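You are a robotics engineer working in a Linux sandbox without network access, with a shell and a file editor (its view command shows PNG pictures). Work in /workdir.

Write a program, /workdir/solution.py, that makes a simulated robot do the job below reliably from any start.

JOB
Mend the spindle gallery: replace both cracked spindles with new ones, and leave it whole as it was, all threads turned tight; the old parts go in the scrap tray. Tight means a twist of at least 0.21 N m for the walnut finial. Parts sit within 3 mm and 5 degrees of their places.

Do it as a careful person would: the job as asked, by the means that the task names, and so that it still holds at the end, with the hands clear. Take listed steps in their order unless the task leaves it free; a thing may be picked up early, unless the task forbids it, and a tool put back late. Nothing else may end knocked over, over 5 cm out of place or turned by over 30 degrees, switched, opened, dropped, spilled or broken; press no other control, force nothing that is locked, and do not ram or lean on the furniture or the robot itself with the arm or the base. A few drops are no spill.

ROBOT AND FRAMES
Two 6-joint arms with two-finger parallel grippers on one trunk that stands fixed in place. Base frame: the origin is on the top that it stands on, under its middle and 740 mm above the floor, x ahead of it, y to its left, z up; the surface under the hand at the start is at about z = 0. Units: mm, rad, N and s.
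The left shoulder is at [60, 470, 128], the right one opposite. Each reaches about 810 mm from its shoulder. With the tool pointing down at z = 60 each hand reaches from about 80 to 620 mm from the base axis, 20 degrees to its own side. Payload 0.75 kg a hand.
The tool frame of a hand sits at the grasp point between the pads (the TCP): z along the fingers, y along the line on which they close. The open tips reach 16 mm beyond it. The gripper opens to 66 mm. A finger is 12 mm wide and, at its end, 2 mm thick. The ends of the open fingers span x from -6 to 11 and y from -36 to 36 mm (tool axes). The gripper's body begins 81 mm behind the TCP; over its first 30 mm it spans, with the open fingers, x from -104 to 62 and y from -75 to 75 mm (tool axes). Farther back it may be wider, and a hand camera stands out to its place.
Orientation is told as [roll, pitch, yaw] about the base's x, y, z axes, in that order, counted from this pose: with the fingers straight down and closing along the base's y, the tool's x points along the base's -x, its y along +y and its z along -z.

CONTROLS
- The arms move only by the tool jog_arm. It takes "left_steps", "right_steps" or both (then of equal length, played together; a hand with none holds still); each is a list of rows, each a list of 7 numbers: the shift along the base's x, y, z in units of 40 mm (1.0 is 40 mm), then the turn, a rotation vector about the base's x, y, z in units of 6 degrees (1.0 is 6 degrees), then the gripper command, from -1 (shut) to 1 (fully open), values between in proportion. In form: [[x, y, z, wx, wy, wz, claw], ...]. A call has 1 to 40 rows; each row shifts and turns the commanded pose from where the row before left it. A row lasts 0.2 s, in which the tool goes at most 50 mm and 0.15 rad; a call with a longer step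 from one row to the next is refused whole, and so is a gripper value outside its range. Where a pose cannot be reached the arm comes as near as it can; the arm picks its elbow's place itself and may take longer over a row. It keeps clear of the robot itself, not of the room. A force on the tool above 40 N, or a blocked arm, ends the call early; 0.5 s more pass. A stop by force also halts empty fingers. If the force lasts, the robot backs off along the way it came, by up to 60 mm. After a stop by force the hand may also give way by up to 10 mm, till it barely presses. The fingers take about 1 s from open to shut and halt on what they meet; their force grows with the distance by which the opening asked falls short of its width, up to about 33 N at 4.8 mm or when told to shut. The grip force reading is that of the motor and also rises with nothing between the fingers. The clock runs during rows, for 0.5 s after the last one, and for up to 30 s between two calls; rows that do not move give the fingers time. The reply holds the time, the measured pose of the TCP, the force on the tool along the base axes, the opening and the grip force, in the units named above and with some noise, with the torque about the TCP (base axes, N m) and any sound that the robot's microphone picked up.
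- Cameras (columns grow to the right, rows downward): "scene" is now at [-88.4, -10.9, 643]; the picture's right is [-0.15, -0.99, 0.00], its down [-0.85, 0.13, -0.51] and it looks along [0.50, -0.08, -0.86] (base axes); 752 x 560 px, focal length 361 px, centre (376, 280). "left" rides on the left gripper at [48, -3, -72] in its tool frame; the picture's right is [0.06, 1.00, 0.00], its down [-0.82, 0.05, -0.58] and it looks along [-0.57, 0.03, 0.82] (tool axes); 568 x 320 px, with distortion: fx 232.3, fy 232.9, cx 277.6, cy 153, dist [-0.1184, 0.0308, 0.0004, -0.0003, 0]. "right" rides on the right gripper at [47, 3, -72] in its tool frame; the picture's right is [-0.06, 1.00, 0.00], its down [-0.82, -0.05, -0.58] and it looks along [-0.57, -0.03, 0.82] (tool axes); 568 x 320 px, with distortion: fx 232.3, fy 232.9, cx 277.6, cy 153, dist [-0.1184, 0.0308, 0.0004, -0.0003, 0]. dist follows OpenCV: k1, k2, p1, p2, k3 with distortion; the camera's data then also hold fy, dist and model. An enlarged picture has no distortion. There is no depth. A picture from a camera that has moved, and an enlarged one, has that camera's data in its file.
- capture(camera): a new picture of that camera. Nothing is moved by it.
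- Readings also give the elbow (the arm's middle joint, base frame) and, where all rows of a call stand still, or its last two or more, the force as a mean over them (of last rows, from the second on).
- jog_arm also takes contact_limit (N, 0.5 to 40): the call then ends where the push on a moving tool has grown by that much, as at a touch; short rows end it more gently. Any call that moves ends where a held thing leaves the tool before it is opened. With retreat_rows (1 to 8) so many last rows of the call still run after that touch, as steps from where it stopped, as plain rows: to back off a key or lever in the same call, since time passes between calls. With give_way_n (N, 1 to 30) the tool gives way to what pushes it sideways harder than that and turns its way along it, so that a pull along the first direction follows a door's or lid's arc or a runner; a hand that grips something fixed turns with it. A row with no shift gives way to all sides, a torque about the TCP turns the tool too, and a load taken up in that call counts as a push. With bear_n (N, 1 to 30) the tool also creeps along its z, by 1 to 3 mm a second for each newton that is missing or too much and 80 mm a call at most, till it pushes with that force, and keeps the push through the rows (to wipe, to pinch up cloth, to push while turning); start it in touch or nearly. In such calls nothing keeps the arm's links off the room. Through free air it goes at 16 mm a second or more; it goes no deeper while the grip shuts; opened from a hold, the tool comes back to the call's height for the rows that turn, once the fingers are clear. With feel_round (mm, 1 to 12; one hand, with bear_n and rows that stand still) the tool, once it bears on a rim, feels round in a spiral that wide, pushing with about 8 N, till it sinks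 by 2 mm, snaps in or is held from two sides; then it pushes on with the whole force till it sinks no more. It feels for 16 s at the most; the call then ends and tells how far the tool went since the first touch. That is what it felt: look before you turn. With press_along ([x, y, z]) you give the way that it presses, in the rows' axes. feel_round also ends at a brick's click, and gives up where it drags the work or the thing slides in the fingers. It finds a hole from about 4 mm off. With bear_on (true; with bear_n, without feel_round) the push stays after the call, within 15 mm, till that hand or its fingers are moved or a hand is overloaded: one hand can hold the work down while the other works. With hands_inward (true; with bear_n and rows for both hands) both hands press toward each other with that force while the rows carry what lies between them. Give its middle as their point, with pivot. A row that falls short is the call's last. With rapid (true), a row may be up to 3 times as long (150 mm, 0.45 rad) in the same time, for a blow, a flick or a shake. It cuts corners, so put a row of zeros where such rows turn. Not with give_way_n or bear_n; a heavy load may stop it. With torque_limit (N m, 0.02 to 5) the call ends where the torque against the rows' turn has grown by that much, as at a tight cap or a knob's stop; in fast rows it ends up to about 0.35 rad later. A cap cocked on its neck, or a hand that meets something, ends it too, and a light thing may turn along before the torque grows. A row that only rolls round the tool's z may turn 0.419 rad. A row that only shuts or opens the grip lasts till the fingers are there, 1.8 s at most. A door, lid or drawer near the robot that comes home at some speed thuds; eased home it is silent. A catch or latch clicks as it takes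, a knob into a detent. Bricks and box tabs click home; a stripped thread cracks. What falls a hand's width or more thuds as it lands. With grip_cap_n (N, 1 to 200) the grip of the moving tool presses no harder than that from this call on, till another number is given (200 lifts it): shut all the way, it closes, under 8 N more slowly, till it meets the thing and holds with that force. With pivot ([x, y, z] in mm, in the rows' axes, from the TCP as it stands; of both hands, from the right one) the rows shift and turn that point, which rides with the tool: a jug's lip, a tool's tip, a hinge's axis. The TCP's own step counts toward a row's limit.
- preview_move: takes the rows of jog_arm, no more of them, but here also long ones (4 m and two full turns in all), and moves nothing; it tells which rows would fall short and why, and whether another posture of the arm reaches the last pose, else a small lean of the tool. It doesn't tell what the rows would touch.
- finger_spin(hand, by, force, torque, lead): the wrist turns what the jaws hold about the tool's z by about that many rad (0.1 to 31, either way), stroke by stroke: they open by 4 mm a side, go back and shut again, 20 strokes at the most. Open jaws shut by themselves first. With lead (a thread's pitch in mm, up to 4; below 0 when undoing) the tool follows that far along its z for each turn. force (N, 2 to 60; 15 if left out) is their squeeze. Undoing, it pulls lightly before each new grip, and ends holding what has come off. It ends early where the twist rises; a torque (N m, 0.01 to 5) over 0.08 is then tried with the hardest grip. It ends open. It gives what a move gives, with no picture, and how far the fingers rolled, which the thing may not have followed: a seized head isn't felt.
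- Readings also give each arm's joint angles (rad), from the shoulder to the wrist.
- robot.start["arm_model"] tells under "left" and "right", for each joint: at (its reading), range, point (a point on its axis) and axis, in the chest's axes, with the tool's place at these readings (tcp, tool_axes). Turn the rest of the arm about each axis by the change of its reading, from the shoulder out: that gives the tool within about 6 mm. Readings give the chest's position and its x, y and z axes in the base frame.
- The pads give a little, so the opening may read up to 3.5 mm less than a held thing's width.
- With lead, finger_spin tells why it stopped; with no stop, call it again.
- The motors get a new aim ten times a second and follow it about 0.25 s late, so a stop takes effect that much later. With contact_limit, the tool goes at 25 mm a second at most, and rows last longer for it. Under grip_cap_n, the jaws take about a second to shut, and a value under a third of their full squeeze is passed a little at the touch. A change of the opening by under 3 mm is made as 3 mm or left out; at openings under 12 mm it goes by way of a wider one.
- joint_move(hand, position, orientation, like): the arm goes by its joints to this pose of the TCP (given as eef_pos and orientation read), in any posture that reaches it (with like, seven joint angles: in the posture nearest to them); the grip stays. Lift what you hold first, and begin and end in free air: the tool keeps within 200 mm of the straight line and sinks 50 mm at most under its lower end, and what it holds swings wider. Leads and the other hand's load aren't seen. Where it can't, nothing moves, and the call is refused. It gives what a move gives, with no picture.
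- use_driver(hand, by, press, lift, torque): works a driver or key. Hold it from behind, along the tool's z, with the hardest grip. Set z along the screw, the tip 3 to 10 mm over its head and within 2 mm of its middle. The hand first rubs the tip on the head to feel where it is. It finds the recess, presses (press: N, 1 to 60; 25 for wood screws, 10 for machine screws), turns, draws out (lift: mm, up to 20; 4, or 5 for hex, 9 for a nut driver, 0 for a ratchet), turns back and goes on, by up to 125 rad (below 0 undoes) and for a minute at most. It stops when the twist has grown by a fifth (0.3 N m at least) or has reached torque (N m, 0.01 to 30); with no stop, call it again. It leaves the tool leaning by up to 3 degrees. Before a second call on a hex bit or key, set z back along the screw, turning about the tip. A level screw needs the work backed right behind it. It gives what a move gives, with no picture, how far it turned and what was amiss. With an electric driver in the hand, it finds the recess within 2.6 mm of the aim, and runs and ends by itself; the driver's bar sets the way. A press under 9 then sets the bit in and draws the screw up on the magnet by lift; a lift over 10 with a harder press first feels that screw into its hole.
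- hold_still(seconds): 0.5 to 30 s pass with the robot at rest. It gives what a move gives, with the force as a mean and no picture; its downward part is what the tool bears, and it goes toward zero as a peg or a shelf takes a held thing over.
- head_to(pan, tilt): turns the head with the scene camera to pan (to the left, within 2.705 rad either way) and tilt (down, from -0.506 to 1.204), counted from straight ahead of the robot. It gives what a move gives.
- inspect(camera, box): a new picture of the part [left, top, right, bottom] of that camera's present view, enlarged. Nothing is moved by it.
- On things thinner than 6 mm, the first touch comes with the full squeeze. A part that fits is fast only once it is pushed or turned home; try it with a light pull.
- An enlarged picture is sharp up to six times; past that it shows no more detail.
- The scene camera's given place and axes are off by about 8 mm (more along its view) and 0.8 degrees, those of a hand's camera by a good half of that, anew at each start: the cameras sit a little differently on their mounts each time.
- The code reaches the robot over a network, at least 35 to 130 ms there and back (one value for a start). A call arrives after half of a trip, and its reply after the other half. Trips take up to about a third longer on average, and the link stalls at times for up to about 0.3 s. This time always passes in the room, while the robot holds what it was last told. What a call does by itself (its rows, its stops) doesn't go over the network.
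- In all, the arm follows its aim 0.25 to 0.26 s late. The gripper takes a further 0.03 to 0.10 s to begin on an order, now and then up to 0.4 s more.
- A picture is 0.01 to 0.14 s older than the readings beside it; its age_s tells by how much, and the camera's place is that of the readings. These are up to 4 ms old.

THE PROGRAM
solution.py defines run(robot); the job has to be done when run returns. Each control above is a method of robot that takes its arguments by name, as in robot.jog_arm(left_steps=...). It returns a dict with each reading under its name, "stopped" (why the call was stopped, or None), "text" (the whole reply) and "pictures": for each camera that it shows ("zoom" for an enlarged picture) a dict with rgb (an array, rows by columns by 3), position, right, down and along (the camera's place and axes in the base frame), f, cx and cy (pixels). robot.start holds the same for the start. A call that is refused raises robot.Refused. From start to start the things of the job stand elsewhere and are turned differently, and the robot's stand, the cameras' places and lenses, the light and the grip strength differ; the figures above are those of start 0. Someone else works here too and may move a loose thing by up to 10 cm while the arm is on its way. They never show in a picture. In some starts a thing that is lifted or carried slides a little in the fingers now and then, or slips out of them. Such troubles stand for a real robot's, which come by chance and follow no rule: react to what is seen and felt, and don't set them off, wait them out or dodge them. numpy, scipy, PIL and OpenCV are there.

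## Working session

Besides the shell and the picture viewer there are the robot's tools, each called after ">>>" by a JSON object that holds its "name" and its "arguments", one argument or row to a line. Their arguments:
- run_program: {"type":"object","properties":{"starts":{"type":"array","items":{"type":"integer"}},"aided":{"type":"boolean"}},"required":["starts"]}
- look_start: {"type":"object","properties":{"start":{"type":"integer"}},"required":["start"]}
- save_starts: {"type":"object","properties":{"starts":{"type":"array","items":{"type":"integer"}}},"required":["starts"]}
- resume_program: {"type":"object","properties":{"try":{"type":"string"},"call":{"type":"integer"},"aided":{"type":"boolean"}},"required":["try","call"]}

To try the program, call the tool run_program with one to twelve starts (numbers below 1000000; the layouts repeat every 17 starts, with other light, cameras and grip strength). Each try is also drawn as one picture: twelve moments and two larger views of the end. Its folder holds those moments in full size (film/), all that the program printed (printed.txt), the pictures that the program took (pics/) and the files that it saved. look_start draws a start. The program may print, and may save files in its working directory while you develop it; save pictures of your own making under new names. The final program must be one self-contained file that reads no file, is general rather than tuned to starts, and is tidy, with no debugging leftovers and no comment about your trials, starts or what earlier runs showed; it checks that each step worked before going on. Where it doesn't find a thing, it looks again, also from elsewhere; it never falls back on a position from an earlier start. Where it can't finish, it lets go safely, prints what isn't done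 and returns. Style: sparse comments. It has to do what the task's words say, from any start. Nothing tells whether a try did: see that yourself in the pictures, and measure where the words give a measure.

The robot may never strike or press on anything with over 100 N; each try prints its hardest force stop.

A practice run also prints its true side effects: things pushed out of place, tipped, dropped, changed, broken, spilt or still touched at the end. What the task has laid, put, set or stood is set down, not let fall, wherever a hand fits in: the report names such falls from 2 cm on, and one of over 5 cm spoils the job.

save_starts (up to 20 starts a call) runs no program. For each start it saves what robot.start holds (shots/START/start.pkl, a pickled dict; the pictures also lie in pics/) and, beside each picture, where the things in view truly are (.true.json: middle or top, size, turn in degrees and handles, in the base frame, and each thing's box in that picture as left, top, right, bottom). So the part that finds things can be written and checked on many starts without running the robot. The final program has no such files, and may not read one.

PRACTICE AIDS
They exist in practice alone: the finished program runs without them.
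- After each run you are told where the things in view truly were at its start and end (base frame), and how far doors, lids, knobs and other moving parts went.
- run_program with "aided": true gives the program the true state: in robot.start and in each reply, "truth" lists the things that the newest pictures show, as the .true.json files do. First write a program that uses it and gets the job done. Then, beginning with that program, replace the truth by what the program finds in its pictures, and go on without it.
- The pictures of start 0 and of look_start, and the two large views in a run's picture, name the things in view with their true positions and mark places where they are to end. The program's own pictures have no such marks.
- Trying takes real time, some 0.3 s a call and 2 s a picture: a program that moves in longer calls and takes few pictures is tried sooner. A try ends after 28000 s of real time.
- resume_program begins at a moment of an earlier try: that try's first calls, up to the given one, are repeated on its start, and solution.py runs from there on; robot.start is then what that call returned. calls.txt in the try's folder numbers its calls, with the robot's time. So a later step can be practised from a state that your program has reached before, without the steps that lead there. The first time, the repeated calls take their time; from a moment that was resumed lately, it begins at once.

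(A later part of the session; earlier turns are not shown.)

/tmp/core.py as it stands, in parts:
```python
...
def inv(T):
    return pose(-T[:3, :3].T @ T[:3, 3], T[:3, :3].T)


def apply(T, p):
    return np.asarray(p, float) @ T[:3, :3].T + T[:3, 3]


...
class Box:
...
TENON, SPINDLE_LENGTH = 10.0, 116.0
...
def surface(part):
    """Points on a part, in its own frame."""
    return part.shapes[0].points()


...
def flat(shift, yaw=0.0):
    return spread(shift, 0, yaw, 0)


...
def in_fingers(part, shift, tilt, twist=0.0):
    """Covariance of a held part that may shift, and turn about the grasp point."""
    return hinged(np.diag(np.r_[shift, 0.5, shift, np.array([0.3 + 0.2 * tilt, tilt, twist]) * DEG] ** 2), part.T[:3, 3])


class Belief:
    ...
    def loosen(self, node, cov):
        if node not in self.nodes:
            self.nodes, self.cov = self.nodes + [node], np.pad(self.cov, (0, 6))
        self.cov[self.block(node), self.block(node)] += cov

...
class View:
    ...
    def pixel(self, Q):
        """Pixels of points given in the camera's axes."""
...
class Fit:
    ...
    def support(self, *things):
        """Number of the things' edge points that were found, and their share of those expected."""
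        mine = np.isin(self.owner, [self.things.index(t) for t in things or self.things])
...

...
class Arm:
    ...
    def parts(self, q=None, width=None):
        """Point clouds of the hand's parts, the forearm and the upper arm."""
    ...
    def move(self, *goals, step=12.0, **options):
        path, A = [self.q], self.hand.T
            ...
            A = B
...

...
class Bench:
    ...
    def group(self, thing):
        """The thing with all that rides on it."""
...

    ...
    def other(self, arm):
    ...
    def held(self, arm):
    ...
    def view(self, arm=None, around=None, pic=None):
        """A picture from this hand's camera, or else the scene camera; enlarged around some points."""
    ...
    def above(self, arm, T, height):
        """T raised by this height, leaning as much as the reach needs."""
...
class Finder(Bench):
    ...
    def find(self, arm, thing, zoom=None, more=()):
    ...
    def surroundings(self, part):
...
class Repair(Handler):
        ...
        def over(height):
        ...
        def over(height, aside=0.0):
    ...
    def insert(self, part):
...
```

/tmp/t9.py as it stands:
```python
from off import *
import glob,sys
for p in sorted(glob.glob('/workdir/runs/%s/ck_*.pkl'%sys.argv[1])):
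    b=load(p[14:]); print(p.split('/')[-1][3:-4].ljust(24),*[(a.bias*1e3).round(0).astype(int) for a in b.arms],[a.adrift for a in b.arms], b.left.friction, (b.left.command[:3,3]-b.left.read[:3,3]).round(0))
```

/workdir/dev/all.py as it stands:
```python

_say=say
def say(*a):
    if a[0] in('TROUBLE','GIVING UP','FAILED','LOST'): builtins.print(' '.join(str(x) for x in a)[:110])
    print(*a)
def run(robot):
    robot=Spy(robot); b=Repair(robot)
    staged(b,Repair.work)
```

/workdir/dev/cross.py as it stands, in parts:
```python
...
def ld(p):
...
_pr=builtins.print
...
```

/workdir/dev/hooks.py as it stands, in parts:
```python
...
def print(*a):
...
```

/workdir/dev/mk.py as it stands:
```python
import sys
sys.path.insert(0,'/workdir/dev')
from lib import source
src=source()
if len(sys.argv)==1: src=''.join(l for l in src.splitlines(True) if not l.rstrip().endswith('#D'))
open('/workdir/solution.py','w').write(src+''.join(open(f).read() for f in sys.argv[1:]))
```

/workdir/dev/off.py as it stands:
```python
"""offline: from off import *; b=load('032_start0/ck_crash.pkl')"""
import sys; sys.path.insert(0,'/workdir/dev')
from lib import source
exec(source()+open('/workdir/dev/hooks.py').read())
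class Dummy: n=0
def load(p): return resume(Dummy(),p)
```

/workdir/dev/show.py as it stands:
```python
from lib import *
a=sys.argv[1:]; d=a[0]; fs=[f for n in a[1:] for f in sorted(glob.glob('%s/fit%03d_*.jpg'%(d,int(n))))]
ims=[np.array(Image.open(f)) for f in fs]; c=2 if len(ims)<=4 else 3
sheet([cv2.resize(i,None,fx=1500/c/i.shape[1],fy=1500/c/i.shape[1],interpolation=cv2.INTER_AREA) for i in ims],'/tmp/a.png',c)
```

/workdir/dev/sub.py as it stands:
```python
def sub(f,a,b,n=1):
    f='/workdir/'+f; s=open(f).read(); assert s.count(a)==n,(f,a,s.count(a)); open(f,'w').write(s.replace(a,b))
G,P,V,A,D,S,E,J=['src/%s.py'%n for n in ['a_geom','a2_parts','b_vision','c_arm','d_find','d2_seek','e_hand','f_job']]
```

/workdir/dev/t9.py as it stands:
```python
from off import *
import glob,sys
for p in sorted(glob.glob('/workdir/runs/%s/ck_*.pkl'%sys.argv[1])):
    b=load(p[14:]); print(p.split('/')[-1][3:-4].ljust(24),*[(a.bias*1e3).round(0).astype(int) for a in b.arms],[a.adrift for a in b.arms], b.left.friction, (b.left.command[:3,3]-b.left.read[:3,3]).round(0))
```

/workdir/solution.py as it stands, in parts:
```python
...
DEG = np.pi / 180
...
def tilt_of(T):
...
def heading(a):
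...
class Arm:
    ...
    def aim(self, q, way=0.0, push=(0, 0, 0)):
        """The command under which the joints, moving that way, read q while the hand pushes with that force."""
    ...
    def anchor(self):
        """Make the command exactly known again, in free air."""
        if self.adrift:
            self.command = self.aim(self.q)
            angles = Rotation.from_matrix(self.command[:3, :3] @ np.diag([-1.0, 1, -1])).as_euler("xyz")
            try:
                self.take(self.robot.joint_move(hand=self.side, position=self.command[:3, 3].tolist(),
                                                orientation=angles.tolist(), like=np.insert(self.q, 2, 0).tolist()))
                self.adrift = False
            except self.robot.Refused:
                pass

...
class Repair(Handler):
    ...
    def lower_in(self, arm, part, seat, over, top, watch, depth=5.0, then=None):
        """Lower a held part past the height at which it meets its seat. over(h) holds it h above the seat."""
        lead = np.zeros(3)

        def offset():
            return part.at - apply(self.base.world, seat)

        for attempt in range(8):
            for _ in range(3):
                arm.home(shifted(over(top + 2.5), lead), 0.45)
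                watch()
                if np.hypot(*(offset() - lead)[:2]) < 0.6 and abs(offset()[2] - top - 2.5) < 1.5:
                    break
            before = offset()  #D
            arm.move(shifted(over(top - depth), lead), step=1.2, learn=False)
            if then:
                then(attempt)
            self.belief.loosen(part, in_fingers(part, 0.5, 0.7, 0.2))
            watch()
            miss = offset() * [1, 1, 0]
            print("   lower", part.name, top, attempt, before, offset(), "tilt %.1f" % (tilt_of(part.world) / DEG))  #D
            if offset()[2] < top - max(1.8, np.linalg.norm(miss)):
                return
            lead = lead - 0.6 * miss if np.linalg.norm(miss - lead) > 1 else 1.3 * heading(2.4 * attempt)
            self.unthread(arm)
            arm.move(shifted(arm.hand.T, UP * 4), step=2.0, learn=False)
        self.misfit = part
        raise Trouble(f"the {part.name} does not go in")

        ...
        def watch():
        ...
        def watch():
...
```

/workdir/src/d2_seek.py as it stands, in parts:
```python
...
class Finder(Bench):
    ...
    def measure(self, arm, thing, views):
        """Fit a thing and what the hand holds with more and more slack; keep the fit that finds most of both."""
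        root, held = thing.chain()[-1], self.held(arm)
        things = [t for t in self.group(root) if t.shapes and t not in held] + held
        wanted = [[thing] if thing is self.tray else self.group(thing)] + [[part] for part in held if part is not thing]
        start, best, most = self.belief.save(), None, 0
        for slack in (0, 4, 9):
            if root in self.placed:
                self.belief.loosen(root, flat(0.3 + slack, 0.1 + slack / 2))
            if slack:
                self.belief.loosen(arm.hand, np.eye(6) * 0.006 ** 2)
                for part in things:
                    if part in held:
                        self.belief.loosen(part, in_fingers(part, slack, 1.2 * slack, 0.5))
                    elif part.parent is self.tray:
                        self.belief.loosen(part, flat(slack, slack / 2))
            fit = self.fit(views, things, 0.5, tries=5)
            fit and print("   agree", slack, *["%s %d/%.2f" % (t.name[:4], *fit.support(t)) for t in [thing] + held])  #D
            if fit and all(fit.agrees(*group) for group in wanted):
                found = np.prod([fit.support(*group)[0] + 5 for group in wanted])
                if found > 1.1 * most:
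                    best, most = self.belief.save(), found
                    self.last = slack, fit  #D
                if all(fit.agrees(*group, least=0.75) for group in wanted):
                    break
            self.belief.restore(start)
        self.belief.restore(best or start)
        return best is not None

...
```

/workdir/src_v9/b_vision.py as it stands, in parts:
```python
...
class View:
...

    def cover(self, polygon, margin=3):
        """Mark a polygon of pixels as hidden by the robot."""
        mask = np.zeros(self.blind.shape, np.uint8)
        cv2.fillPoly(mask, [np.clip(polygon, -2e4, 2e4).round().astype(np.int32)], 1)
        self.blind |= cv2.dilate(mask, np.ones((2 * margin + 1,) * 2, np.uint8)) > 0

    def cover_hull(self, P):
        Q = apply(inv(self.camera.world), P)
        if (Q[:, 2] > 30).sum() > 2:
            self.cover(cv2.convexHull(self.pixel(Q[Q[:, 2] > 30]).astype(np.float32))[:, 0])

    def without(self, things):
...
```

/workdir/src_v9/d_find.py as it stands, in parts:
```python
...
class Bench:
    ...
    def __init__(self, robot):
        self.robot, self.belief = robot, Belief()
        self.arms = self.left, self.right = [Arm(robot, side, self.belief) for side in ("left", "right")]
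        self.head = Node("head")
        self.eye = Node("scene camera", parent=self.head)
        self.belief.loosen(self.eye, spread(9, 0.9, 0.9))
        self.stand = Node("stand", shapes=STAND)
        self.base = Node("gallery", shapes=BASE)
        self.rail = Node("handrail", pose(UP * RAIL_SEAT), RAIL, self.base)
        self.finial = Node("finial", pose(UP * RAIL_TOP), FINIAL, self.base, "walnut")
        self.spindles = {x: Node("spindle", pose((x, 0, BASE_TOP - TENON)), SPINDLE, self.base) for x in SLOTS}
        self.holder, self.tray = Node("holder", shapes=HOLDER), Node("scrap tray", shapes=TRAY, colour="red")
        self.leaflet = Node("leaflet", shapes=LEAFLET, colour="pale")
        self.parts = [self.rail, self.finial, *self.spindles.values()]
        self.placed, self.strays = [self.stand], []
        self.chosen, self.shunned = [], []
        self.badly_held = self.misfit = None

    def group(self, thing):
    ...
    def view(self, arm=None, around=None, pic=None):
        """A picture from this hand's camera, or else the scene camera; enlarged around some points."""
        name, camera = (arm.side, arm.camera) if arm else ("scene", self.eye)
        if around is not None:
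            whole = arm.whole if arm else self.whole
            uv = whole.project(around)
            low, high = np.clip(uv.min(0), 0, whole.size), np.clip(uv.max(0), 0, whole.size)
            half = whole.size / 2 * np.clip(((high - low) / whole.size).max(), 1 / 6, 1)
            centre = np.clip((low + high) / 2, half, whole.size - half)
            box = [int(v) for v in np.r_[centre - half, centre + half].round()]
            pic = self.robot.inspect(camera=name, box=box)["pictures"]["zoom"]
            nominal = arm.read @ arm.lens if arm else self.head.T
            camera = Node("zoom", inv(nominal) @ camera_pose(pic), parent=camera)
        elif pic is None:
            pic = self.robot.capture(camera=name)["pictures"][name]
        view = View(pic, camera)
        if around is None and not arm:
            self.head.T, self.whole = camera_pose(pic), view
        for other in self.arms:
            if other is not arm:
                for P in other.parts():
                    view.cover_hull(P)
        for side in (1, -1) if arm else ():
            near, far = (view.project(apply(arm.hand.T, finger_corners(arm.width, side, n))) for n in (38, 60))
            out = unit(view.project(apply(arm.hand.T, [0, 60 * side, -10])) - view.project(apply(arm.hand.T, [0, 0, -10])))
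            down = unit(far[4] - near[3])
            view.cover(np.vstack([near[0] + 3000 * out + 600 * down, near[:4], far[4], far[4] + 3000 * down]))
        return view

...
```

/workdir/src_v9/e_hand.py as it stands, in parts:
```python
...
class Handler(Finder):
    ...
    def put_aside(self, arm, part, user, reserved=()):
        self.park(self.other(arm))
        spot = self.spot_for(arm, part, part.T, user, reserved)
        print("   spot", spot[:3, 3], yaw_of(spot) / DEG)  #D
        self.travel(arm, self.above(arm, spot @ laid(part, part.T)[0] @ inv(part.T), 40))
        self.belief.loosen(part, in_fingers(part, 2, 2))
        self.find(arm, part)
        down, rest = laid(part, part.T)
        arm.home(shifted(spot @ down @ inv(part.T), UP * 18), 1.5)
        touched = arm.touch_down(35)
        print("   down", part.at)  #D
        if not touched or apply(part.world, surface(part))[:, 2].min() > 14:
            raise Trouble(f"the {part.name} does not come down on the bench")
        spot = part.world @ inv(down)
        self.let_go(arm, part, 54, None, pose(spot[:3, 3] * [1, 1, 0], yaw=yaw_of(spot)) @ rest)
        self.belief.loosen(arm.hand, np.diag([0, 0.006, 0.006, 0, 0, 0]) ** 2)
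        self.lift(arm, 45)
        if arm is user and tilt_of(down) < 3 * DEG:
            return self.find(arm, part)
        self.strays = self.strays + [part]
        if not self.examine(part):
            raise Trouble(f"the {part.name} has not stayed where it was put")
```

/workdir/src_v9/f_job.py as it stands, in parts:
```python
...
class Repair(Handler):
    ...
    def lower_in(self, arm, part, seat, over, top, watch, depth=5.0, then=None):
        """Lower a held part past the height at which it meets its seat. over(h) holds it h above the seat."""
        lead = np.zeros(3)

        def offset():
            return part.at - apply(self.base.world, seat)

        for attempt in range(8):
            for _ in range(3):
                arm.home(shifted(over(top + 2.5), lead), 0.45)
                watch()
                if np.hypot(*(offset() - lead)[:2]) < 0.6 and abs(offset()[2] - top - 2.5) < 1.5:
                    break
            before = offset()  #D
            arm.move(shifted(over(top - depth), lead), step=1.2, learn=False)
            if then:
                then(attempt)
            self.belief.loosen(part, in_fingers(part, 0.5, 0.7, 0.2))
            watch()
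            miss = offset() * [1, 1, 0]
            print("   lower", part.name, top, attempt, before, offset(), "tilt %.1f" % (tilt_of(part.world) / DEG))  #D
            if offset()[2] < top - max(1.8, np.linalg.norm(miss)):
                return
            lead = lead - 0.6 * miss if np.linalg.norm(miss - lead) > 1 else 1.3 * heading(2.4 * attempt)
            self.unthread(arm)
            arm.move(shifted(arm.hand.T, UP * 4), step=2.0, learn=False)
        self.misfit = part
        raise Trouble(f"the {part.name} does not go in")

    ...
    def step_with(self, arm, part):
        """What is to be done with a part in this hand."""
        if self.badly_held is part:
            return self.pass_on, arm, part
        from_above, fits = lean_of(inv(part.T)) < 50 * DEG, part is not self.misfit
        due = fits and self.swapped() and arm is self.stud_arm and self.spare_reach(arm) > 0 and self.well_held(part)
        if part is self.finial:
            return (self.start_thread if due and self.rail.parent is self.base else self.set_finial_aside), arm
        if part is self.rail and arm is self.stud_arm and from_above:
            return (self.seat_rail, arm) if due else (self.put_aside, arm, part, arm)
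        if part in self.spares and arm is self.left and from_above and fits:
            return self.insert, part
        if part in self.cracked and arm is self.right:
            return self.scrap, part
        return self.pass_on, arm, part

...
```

View /tmp/a.png

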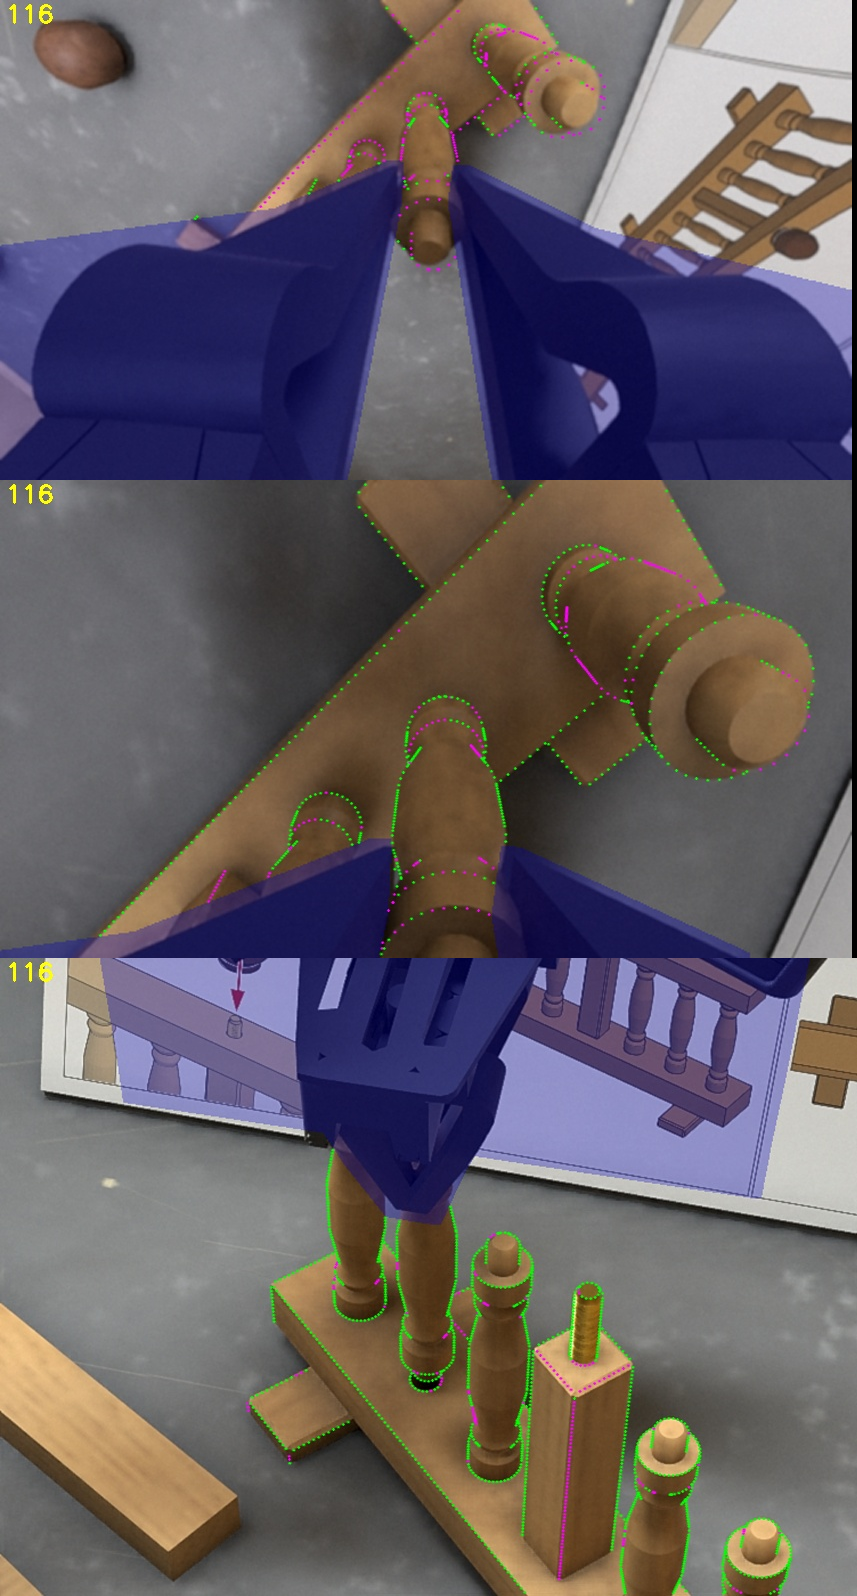

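```bash
cd /workdir/dev && cat > t12.py <<'EOF'
from cross import *; from cross import _pr
L=[('067_start4041',116),('067_start4041',100),('067_start4044',74),('067_start4044',85),('067_start4036',88),('067_start4036',96),('067_start4042',65)]
for w,top in((21,126),(21.5,126),(22,126),(22.5,126),(22,125.5),(22,126.5)):
    out=[]
    for d,n in L:
        b,arm,thing,views=ld('/workdir/runs/%s/look_%03d.pkl'%(d,n))
        b.base.shapes[3]=Box((0,0,(30+top)/2),(w,w,top-30),False)
        things=b.group(b.base)+b.held(arm)
        b.belief.loosen(b.base,flat(1,0.5)); b.belief.loosen(b.held(arm)[0],in_fingers(b.held(arm)[0],1,1))
        fit=b.fit(views,things,0.3)
        out.append(fit.support(b.base)[0])
    _pr(w,top,out,sum(out))
EOF
python3 t12.py
```

```text
21 126 [523, 710, 581, 792, 848, 579, 504] 4537
21.5 126 [471, 674, 626, 826, 797, 507, 516] 4417
22 126 [417, 581, 628, 783, 771, 477, 523] 4180
22.5 126 [426, 575, 602, 717, 720, 489, 512] 4041
22 125.5 [443, 598, 631, 786, 784, 495, 525] 4262
22 126.5 [410, 577, 620, 765, 755, 467, 504] 4098
```

```bash
cd /workdir/dev && grep -n "fit " ../runs/067_start4042/log.txt | sed -n 86,110p | cut -c1-120; sed -n 264,292p ../runs/067_start4042/log.txt | cut -c1-160; ls ../runs/067_start4042/look_* | tail -32 | xargs -n1 basename | tr '\n' ' '
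```

```text
241:  fit 86 ['left z', 'scenez'] handrai 376/0.95 z 0.5
242:  fit 87 ['left z', 'scenez'] handrai 377/0.95 z 0.3
244:  fit 88 ['left z', 'scenez'] handrai 173/0.42 z 1.8
245:  fit 89 ['left z', 'scenez'] handrai 377/0.76 z 0.5
246:  fit 90 ['left z', 'scenez'] handrai 379/0.77 z 0.3
248:  fit 91 ['left z', 'scenez'] handrai 167/0.36 z 2.0
249:  fit 92 ['scenez'] finial 82/1.00 z 0.2
250:  fit 93 ['left ', 'scenez'] spindle 257/0.97 z 2.0
255:  fit 94 ['left ', 'scenez'] spindle 289/0.96 z 0.8
257:  fit 95 ['right'] spindle 74/0.94 z 1.1
259:  fit 96 ['right'] spindle 101/0.88 z 1.0
261:  fit 97 ['right'] spindle 143/0.96 z 1.4
267:  fit 98 ['right', 'scenez'] spindle 385/0.93 z 4.1
269:  fit 99 ['left '] spindle 14/0.48 z 0.3
270:  fit 100 ['left '] spindle 18/0.53 z 1.9
271:  fit 101 ['left '] spindle 5/0.25 z 1.4
272:  fit 102 ['left '] spindle 20/0.59 z 1.9
273:  fit 103 ['left '] spindle 3/0.20 z 1.1
274:  fit 104 ['left '] spindle 17/0.53 z 1.9
276:  fit 105 ['left '] spindle 6/0.40 z 1.2
277:  fit 106 ['left '] spindle 6/0.43 z 1.2
278:  fit 107 ['left '] spindle 6/0.43 z 1.3
279:  fit 108 ['left '] spindle 4/0.27 z 1.2
280:  fit 109 ['left '] spindle 22/0.59 z 3.0
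282:  fit 110 ['left '] spindle 18/0.37 z 1.0
STEP pass_on 268
CHECKPOINT 268_pass_on call 268
   meet [249.35 -58.49 224.96] [-0.    0.71 -0.71] [-0.   -0.71 -0.71] [  2.41  -0.65 104.  ] [ 0.  0. -1.]
  fit 98 ['right', 'scenez'] spindle 385/0.93 z 4.1
   agree 0 spin 385/0.93 spin 385/0.93
  fit 99 ['left '] spindle 14/0.48 z 0.3
  fit 100 ['left '] spindle 18/0.53 z 1.9
  fit 101 ['left '] spindle 5/0.25 z 1.4
  fit 102 ['left '] spindle 20/0.59 z 1.9
  fit 103 ['left '] spindle 3/0.20 z 1.1
  fit 104 ['left '] spindle 17/0.53 z 1.9
   agree 4 spin 20/0.59
  fit 105 ['left '] spindle 6/0.40 z 1.2
  fit 106 ['left '] spindle 6/0.43 z 1.2
  fit 107 ['left '] spindle 6/0.43 z 1.3
  fit 108 ['left '] spindle 4/0.27 z 1.2
  fit 109 ['left '] spindle 22/0.59 z 3.0
   agree 9 spin 22/0.59
  fit 110 ['left '] spindle 18/0.37 z 1.0
  fit 111 ['left '] spindle 35/0.78 z 3.3
  fit 112 ['left '] spindle 44/0.67 z 3.1
  fit 113 ['left '] spindle 30/0.47 z 2.4
  fit 114 ['left '] spindle 46/0.72 z 3.1
  fit 115 ['left '] spindle 16/0.52 z 2.5
   agree 4 spin 46/0.72
  fit 116 ['left '] spindle 36/0.86 z 0.5
   agree 0 spin 36/0.86
   miss [-0.59 -0.98 -0.31] [-0.59 -0.98 -0.31]
Trouble: the fingers closed to 0 mm at the spindle
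look_066.pkl look_067.pkl look_093.pkl look_094.pkl look_095.pkl look_096.pkl look_097.pkl look_098.pkl look_099.pkl look_110.pkl look_116.pkl look_123.pkl look_124.pkl look_125.pkl look_131.pkl look_137.pkl look_143.pkl look_149.pkl look_166.pkl look_178.pkl look_179.pkl look_180.pkl look_191.pkl look_202.pkl look_213.pkl look_224.pkl look_238.pkl look_259.pkl look_280.pkl look_301.pkl look_322.pkl look_337.pkl 
```

```bash
cd /workdir/dev && python3 show.py ../runs/067_start4042 98 99 105
```

```text
(no output)
```

View /tmp/a.png

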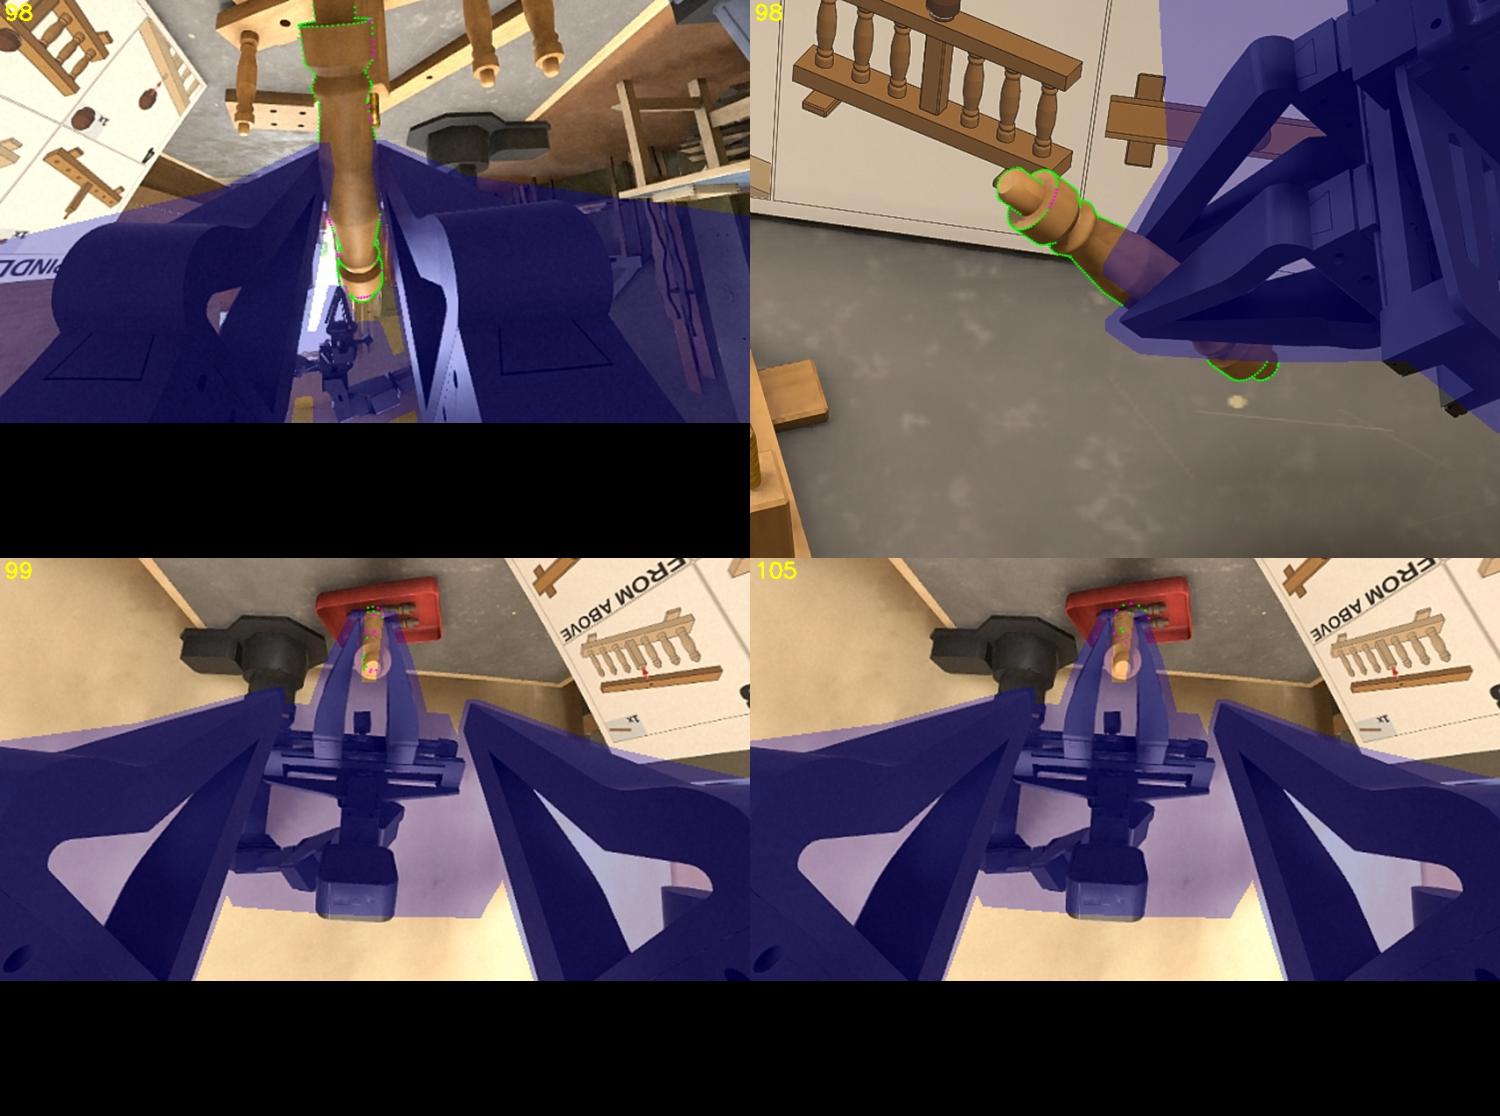

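```bash
cd /workdir && cat > /tmp/e2.py <<'EOF'
import sys; sys.path.insert(0,'/workdir/dev')
from sub import *
sub(S,"fit = self.fit(views, things, 0.5, tries=5)","fit = self.fit(views, things, 0.5, tries=2 if best else 5)")
sub(V,'''    def cover(self, polygon, margin=3):
        """Mark a polygon of pixels as hidden by the robot."""
        mask = np.zeros(self.blind.shape, np.uint8)
        cv2.fillPoly(mask, [np.clip(polygon, -2e4, 2e4).round().astype(np.int32)], 1)
        self.blind |= cv2.dilate(mask, np.ones((2 * margin + 1,) * 2, np.uint8)) > 0

    def cover_hull(self, P):
        Q = apply(inv(self.camera.world), P)
        if (Q[:, 2] > 30).sum() > 2:
            self.cover(cv2.convexHull(self.pixel(Q[Q[:, 2] > 30]).astype(np.float32))[:, 0])
''','''    def region(self, polygon, margin=3):
        mask = np.zeros(self.blind.shape, np.uint8)
        if len(polygon):
            cv2.fillPoly(mask, [np.clip(polygon, -2e4, 2e4).round().astype(np.int32)], 1)
        return cv2.dilate(mask, np.ones((2 * margin + 1,) * 2, np.uint8)) > 0

    def hull(self, Q, margin=3):
        """The region that holds these points, given in the camera's axes."""
        uv = self.pixel(Q[Q[:, 2] > 30]).astype(np.float32)
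        return self.region(cv2.convexHull(uv)[:, 0] if len(uv) > 2 else [], margin)

    def cover(self, body, held):
        """Mark what a part of the robot hides; not so the held points that lie in front of it."""
        Q, H = (apply(inv(self.camera.world), P) for P in (body, held))
        self.blind |= self.hull(Q) & ~self.hull(H[H[:, 2] < Q[:, 2].min()], 8)
''')
sub(D,'''                for P in other.parts():
                    view.cover_hull(P)
''','''                held = np.vstack([np.zeros((0, 3))] + [apply(part.world, surface(part)) for part in self.held(other)])
                for body in other.parts():
                    view.cover(body, held)
''')
sub(D,"view.cover(np.vstack([near[0] + 3000 * out + 600 * down, near[:4], far[4], far[4] + 3000 * down]))",
      "view.blind |= view.region(np.vstack([near[0] + 3000 * out + 600 * down, near[:4], far[4], far[4] + 3000 * down]))")
sub(D,'''        self.badly_held = self.misfit = None
''','''        self.badly_held, self.misfits = None, 0
''')
sub(E,'''        self.badly_held = self.misfit = None
''','''        self.badly_held, self.misfits = None, 0
''')
sub(J,"self.misfit = part","self.misfits += 1",2)
sub(J,"part is not self.misfit","self.misfits < 2")
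sub(J,'''        self.belief.loosen(part, in_fingers(part, 2, 2))
        self.find(arm, self.base)
        arm.move(self.above(arm, over(TENON), 115)''','''        self.belief.loosen(part, in_fingers(part, 3, 3))
        self.find(arm, self.base, more=[self.view(around=self.surroundings(part))])
        arm.move(self.above(arm, over(TENON), 115)''')
EOF
python3 /tmp/e2.py; echo "Bench.misfits=0" >> dev/hooks.py; grep -n "cover" src/*.py; cat dev/t10.py; cd dev; python3 t9.py 067_start4044 | cut -c1-170 | head -50
```

```text
src/b_vision.py:154:    def cover(self, body, held):
src/d_find.py:67:                    view.cover(body, held)
from off import *
import glob,sys
for d in sorted(glob.glob('/workdir/runs/06[67]_*')):
    out=[]
    for p in sorted(glob.glob(d+'/ck_*.pkl')):
        n=p.split('/')[-1][7:-4]
        if n in('set_finial_aside','take_spare','take_rail','start_thread','screw_down'):
            b=load(p[14:]); a=b.left if n in ('take_spare',) else b.stud_arm
            out.append('%s%s(%d %d %d)'%(n[:2]+n[5],a.side[0],*(a.bias[:3]*1e3)))
    print(d[-4:],'%.0f'%np.linalg.norm((b.base.at-b.left.shoulder)[:2]),*out)
000_take_stock           [0 0 0 0 0 0] [0 0 0 0 0 0] [True, True] [1. 1. 1. 1. 1. 1.] [-1.  2.  9.]
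005_survey               [-10  -5   2   3   0  -7] [-11   2  -8   0  10  -8] [False, False] [1.01 1.06 1.01 1.   1.   1.01] [-2.  0.  6.]
007_calibrate            [-10  -5   2   3   0  -7] [-11   2  -8   0  10  -8] [False, False] [1.01 1.06 1.01 1.   1.   1.01] [-2.  0.  6.]
014_bring_within_reach   [ 1 -4  3 -1  1  2] [ 1 -4  8 -2  1  1] [False, False] [1.1  1.11 1.01 1.04 0.97 1.06] [-2.  1.  7.]
034_unscrew              [ 0  0  2  2  1 -1] [ 1 -4  8 -2  1  1] [False, False] [1.1  0.88 0.77 1.05 0.78 1.09] [ 0.  1. 16.]
119_set_finial_aside     [-1  5 -5 -2  0  5] [ 1 -4  8 -2  1  1] [False, False] [1.1  1.01 0.92 1.08 0.83 1.27] [-1.  3. 15.]
131_take_rail            [-2  3 -2  3  3  2] [ 1 -4  8 -2  1  1] [False, False] [1.1  1.01 0.94 1.09 0.83 1.28] [ 1. -3. 13.]
141_put_aside            [ 1 -5  6 -1  3  3] [ 1 -4  8 -2  1  1] [False, False] [1.06 1.03 0.91 1.07 0.95 1.28] [-2.  2. 17.]
158_find_cracked         [-4 -1  4  3 -2  1] [ 1 -4  8 -2  1  1] [False, False] [1.07 1.03 1.06 1.05 0.96 1.3 ] [ 1.  1. 10.]
160_pull                 [ -8  -9   8   0  -2 -10] [ 1 -4  8 -2  1  1] [False, False] [1.08 1.04 1.05 1.05 0.96 1.32] [-3.  3.  5.]
170_pass_on              [ -2 -10  13   2   1   3] [ 1 -4  8 -2  1  1] [False, False] [1.09 1.02 1.15 0.99 1.05 1.33] [-4.  6. 12.]
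187_scrap                [-15  -7  -3   1   5 -13] [ 2  1 -5 -1  2 -1] [False, False] [1.1  1.01 1.09 1.   1.05 1.31] [-2.  5.  8.]
196_pull                 [-15  -7  -3   1   5 -13] [-1  2  0 -2  1 -1] [False, False] [1.1  1.01 1.09 1.   1.05 1.31] [-2.  5.  8.]
210_pass_on              [ -1 -17  30   2  -8   4] [ 2 -2  1 -1 -1 -1] [False, False] [1.16 0.89 1.1  0.96 1.15 1.35] [-4.  5. 19.]
225_scrap                [-15  -8   0   2   7  -8] [ 1 -3  2 -3 -2  3] [False, False] [1.17 0.88 1.12 0.95 1.09 1.29] [-3.  4.  7.]
234_take_spare           [-15  -8   0   2   7  -8] [ 1 -5  8 -1 -3  2] [False, False] [1.17 0.88 1.12 0.95 1.09 1.29] [-3.  4.  7.]
246_insert               [  2 -14   6   3  10   7] [ 2  0  3  1 -2  3] [False, False] [1.28 0.95 1.23 0.96 0.99 1.33] [-3.  3.  7.]
278_take_spare           [  0 -22  18   5   2   2] [ 2  0  3  1 -2  3] [False, False] [1.21 0.99 1.37 0.96 1.02 1.33] [-3.  3. 14.]
289_insert               [  6 -21  17   1   5   6] [ 2  0  3  1 -2  3] [False, False] [1.17 1.   1.35 1.05 1.01 1.43] [-3.  4.  7.]
500_take_rail            [ -1 -28  30   3 -13  -1] [ 2  0  3  1 -2  3] [False, False] [1.25 1.06 1.89 0.9  0.57 1.68] [-3.  4. 24.]
511_seat_rail            [ -5 -15  13  -3  -3  -6] [ 2  0  3  1 -2  3] [False, False] [1.22 1.08 1.86 0.91 0.57 1.67] [-1.  3. 11.]
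603_pick_up              [ -1 -27  30   3 -12  -6] [ 2  0  3  1 -2  3] [False, False] [1.29 1.13 1.74 0.88 0.57 1.84] [-5.  6. 22.]
617_start_thread         [  2 -24  26   4  -6  -2] [ 2  0  3  1 -2  3] [False, False] [1.32 1.16 1.77 0.89 0.6  1.9 ] [-2.  1. 14.]
638_screw_down           [  4 -17  28  -3  -8   4] [ 2  0  3  1 -2  3] [False, False] [1.35 1.1  2.   0.91 0.82 1.93] [-2.  5.  4.]
742_put_back             [  1 -21  10   2   2 -16] [ 2  0  3  1 -2  3] [True, False] [1.33 1.07 1.97 1.03 1.01 2.  ] [-3.  3. 21.]
760_check_result         [ 1 -2 -3  0  2 -2] [ 2  0  3  1 -2  3] [False, False] [1.33 1.11 1.91 1.05 1.   2.  ] [-2.  1. 19.]
```

```bash
cd /workdir && for d in runs/06[3-7]_*; do if grep -q "lower [a-z]* [0-9.]* [1-9] " $d/log.txt; then echo $d; grep "lower " $d/log.txt | awk '{k=$2 $3; if($4>0 && prev!="") {print prev; prev=""} ; if($4>0) print; else prev=$0}' | head -14; fi; done; grep joint_move runs/067_start4044/calls.txt | cut -c1-100; sed -n 1,7p runs/067_start4044/calls.txt | cut -c1-100
```

```text
runs/063_start3034
   lower handrail 28.0 0 [-0.45  1.8  30.59] [-0.4   2.22 27.88] tilt 0.7
   lower handrail 28.0 1 [-0.76  0.17 28.51] [-0.11 -0.6  18.38] tilt 0.6
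runs/063_start3037
   lower spindle 10.0 0 [-0.23  0.26 12.17] [-0.87  0.51  8.29] tilt 0.7
   lower spindle 10.0 1 [ 1.06 -1.66 13.8 ] [ 1.65 -2.18 11.53] tilt 0.3
   lower spindle 10.0 2 [-0.93  0.98 13.05] [-0.23 -0.24  3.03] tilt 0.2
   lower spindle 10.0 0 [ 2.32  0.22 12.05] [ 1.73 -1.16  9.98] tilt 0.8
   lower spindle 10.0 1 [-0.94  0.84 12.61] [-0.31  0.12  4.8 ] tilt 0.4
runs/064_start4001
   lower spindle 10.0 0 [-0.39 -0.02 11.08] [ 0.09 -0.68  9.64] tilt 0.5
   lower spindle 10.0 1 [ 1.62 -0.2  12.01] [ 2.13 -1.45  9.72] tilt 0.4
   lower spindle 10.0 2 [-0.19  1.48 12.84] [ 0.19 -0.11  6.  ] tilt 0.2
   lower handrail 10.0 0 [ 0.25  0.08 12.99] [0.27 0.93 8.84] tilt 0.3
   lower handrail 10.0 1 [ 1.14 -0.11 11.62] [ 0.9  -0.21  1.77] tilt 0.2
runs/064_start4004
   lower spindle 10.0 0 [-0.12  0.04 11.71] [ 2.22 -2.97  9.62] tilt 1.2
   lower spindle 10.0 1 [-1.42  2.13 12.86] [0.27 0.55 6.75] tilt 1.1
runs/064_start4005
   lower spindle 10.0 0 [ 0.3  -0.09 12.82] [ 0.03 -2.07  9.76] tilt 0.3
   lower spindle 10.0 1 [ 0.13  0.94 13.42] [0.31 0.12 5.52] tilt 0.3
runs/064_start4007
   lower spindle 10.0 0 [ 0.08  0.02 12.74] [ 1.14 -2.21  9.9 ] tilt 0.5
   lower spindle 10.0 1 [-0.65  0.91 12.09] [0.41 0.01 4.18] tilt 0.4
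runs/064_start4011
   lower spindle 10.0 0 [-0.17 -0.12 12.34] [ 0.11 -2.11  9.84] tilt 0.8
   lower spindle 10.0 1 [ 0.21  1.49 12.6 ] [ 0.2  -0.08  4.33] tilt 0.9
   lower spindle 10.0 0 [ 0.01 -0.25 12.87] [-0.23 -3.16  9.66] tilt 1.8
   lower spindle 10.0 1 [-0.06  1.3  13.34] [0.02 0.29 4.33] tilt 0.7
runs/066_start4026
   lower handrail 10.0 0 [ 0.17  0.06 11.32] [ 0.13 -0.87  8.74] tilt 0.2
   lower handrail 10.0 1 [ 1.2   0.52 13.  ] [ 0.73 -0.48  5.8 ] tilt 0.2
runs/066_start4028
   lower spindle 10.0 0 [ 0.25 -0.43 12.78] [ 1.31 -2.06  9.19] tilt 0.9
   lower spindle 10.0 1 [-0.56  1.58 12.37] [-0.25  0.05  5.52] tilt 0.6
runs/066_start4032
   lower spindle 10.0 0 [-0.03 -0.59 12.77] [ 0.8  -2.2  10.05] tilt 0.8
   lower spindle 10.0 1 [-0.22  1.19 12.51] [-0.    0.23  4.95] tilt 0.5
runs/066_start4034
   lower spindle 10.0 0 [-0.45  0.33 12.5 ] [ 1.32 -1.44  9.71] tilt 0.5
   lower spindle 10.0 1 [-0.76  1.07 12.13] [-0.32  0.03  5.71] tilt 0.4
runs/066_start4035
   lower spindle 10.0 0 [-0.49 -0.92 12.9 ] [-0.97 -1.8   9.47] tilt 0.1
   lower spindle 10.0 1 [ 0.33  0.59 12.3 ] [0.58 0.31 8.03] tilt 0.2
   lower finial 10.0 0 [ 0.36 -0.34 11.4 ] [ 3.69 -1.02  8.64] tilt 0.6
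   lower finial 10.0 1 [-2.49  0.65 11.89] [-0.41 -0.36  5.19] tilt 0.5
runs/067_start4032
   lower spindle 10.0 0 [-0.29  0.5  12.62] [ 0.66 -1.89  9.58] tilt 0.4
   lower spindle 10.0 1 [-0.4   1.21 13.3 ] [-0.27  0.09  5.9 ] tilt 0.4
runs/067_start4037
   lower spindle 10.0 0 [-0.04  0.26 12.69] [ 1.67 -1.56  9.73] tilt 0.2
   lower spindle 10.0 1 [-0.8  0.4 12.3] [-0.15  0.17  5.26] tilt 0.5
runs/067_start4038
   lower finial 10.0 0 [-0.01 -0.45 12.26] [ 3.65 -3.03  8.72] tilt 1.5
   lower finial 10.0 1 [-2.4   1.23 12.28] [ 1.64 -0.65  8.65] tilt 1.7
   lower finial 10.0 2 [-3.57  3.43 13.16] [ 4.14 -4.11  9.19] tilt 4.0
   lower finial 10.0 3 [-5.79  4.88 11.57] [-0.23  0.12 -0.26] tilt 4.0
runs/067_start4043
   lower spindle 10.0 0 [-0.3   0.12 12.57] [ 0.44 -2.37  8.99] tilt 0.1
   lower spindle 10.0 1 [-0.4   1.66 11.9 ] [-0.28 -0.16  4.67] tilt 0.7
runs/067_start4044
   lower spindle 10.0 0 [ 2.22 -2.49 17.06] [ 3.83 -2.97 12.72] tilt 1.0
   lower spindle 10.0 1 [-0.34 -0.67 15.86] [ 0.18 -1.77 10.55] tilt 1.3
   lower spindle 10.0 2 [ 0.41 -0.9  16.83] [ 0.83 -2.   10.23] tilt 1.0
   lower spindle 10.0 3 [-0.03 -0.24 17.63] [-0.37 -0.3   8.3 ] tilt 1.1
   lower spindle 10.0 4 [ 0.61  1.69 17.38] [ 1.15  1.27 12.47] tilt 1.4
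   lower spindle 10.0 5 [-1.42  2.   16.4 ] [-0.5   0.06  6.09] tilt 1.1
   lower handrail 28.0 0 [ 0.18  0.3  31.47] [ 1.11 -0.89 28.01] tilt 0.7
   lower handrail 28.0 1 [-0.87  0.84 31.22] [ 0.1  -0.45 23.74] tilt 0.3
runs/067_start4045
   lower spindle 10.0 0 [ 0.29 -0.71 12.64] [ 0.22 -2.44  9.32] tilt 0.3
   lower spindle 10.0 1 [-0.11  1.97 11.92] [-0.03  0.29  4.68] tilt 0.4
   lower finial 10.0 0 [ 0.05  0.02 12.62] [-3.12 -2.5   9.07] tilt 0.4
   lower finial 10.0 1 [ 1.51  1.13 12.73] [-0.61  0.39  5.44] tilt 0.9
2 5.9 s joint_move
4 11.4 s joint_move
745 1434.1 s joint_move
1 5.1 s jog_arm
2 5.9 s joint_move
3 10.6 s jog_arm
4 11.4 s joint_move
5 11.5 s capture
6 17.7 s inspect
7 18.3 s inspect
```

```bash
cd /workdir && cat > /tmp/e3.py <<'EOF'
import sys; sys.path.insert(0,'/workdir/dev')
from sub import *
sub(J,'''            return part.at - apply(self.base.world, seat)

        for attempt''','''            return part.at - apply(self.base.world, seat)

        def inside():
            self.belief.loosen(part, in_fingers(part, 0.5, 0.7, 0.2))
            watch()
            print("   lower", part.name, top, attempt, before, offset(), "tilt %.1f" % (tilt_of(part.world) / DEG))  #D
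            return offset()[2] < top - max(1.8, np.hypot(*offset()[:2]))

        for attempt''')
sub(J,'''            if then:
                then(attempt)
            self.belief.loosen(part, in_fingers(part, 0.5, 0.7, 0.2))
            watch()
            miss = offset() * [1, 1, 0]
            print("   lower", part.name, top, attempt, before, offset(), "tilt %.1f" % (tilt_of(part.world) / DEG))  #D
            if offset()[2] < top - max(1.8, np.linalg.norm(miss)):
                return
            lead = lead - 0.6 * miss if np.linalg.norm(miss - lead) > 1 else 1.3 * heading(2.4 * attempt)
''','''            entered, miss = inside(), offset() * [1, 1, 0]
            if then and (entered or np.linalg.norm(miss) < 1.8):
                then(attempt)
                entered = inside()
            if entered:
                return
            lead = lead - 0.6 * miss if np.linalg.norm(miss - lead) > 1 else 1.3 * heading(2.4 * attempt)
            lead = lead / max(1, np.linalg.norm(lead) / 2.5)
''')
sub(A,'''        """Make the command exactly known again, in free air."""
        if self.adrift:
            self.command = self.aim(self.q)
''','''        """Make the command exactly known again, in free air. A stop loses it; a large bias shows that it has drifted."""
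        if self.adrift or np.abs(self.bias).max() > 0.009:
            self.bias = np.zeros(6)
            self.command, self.adrift = self.aim(self.q), True
''')
EOF
python3 /tmp/e3.py; python3 dev/mk.py dev/hooks.py dev/all.py; python3 -m py_compile solution.py
```

```text
(no output)
```

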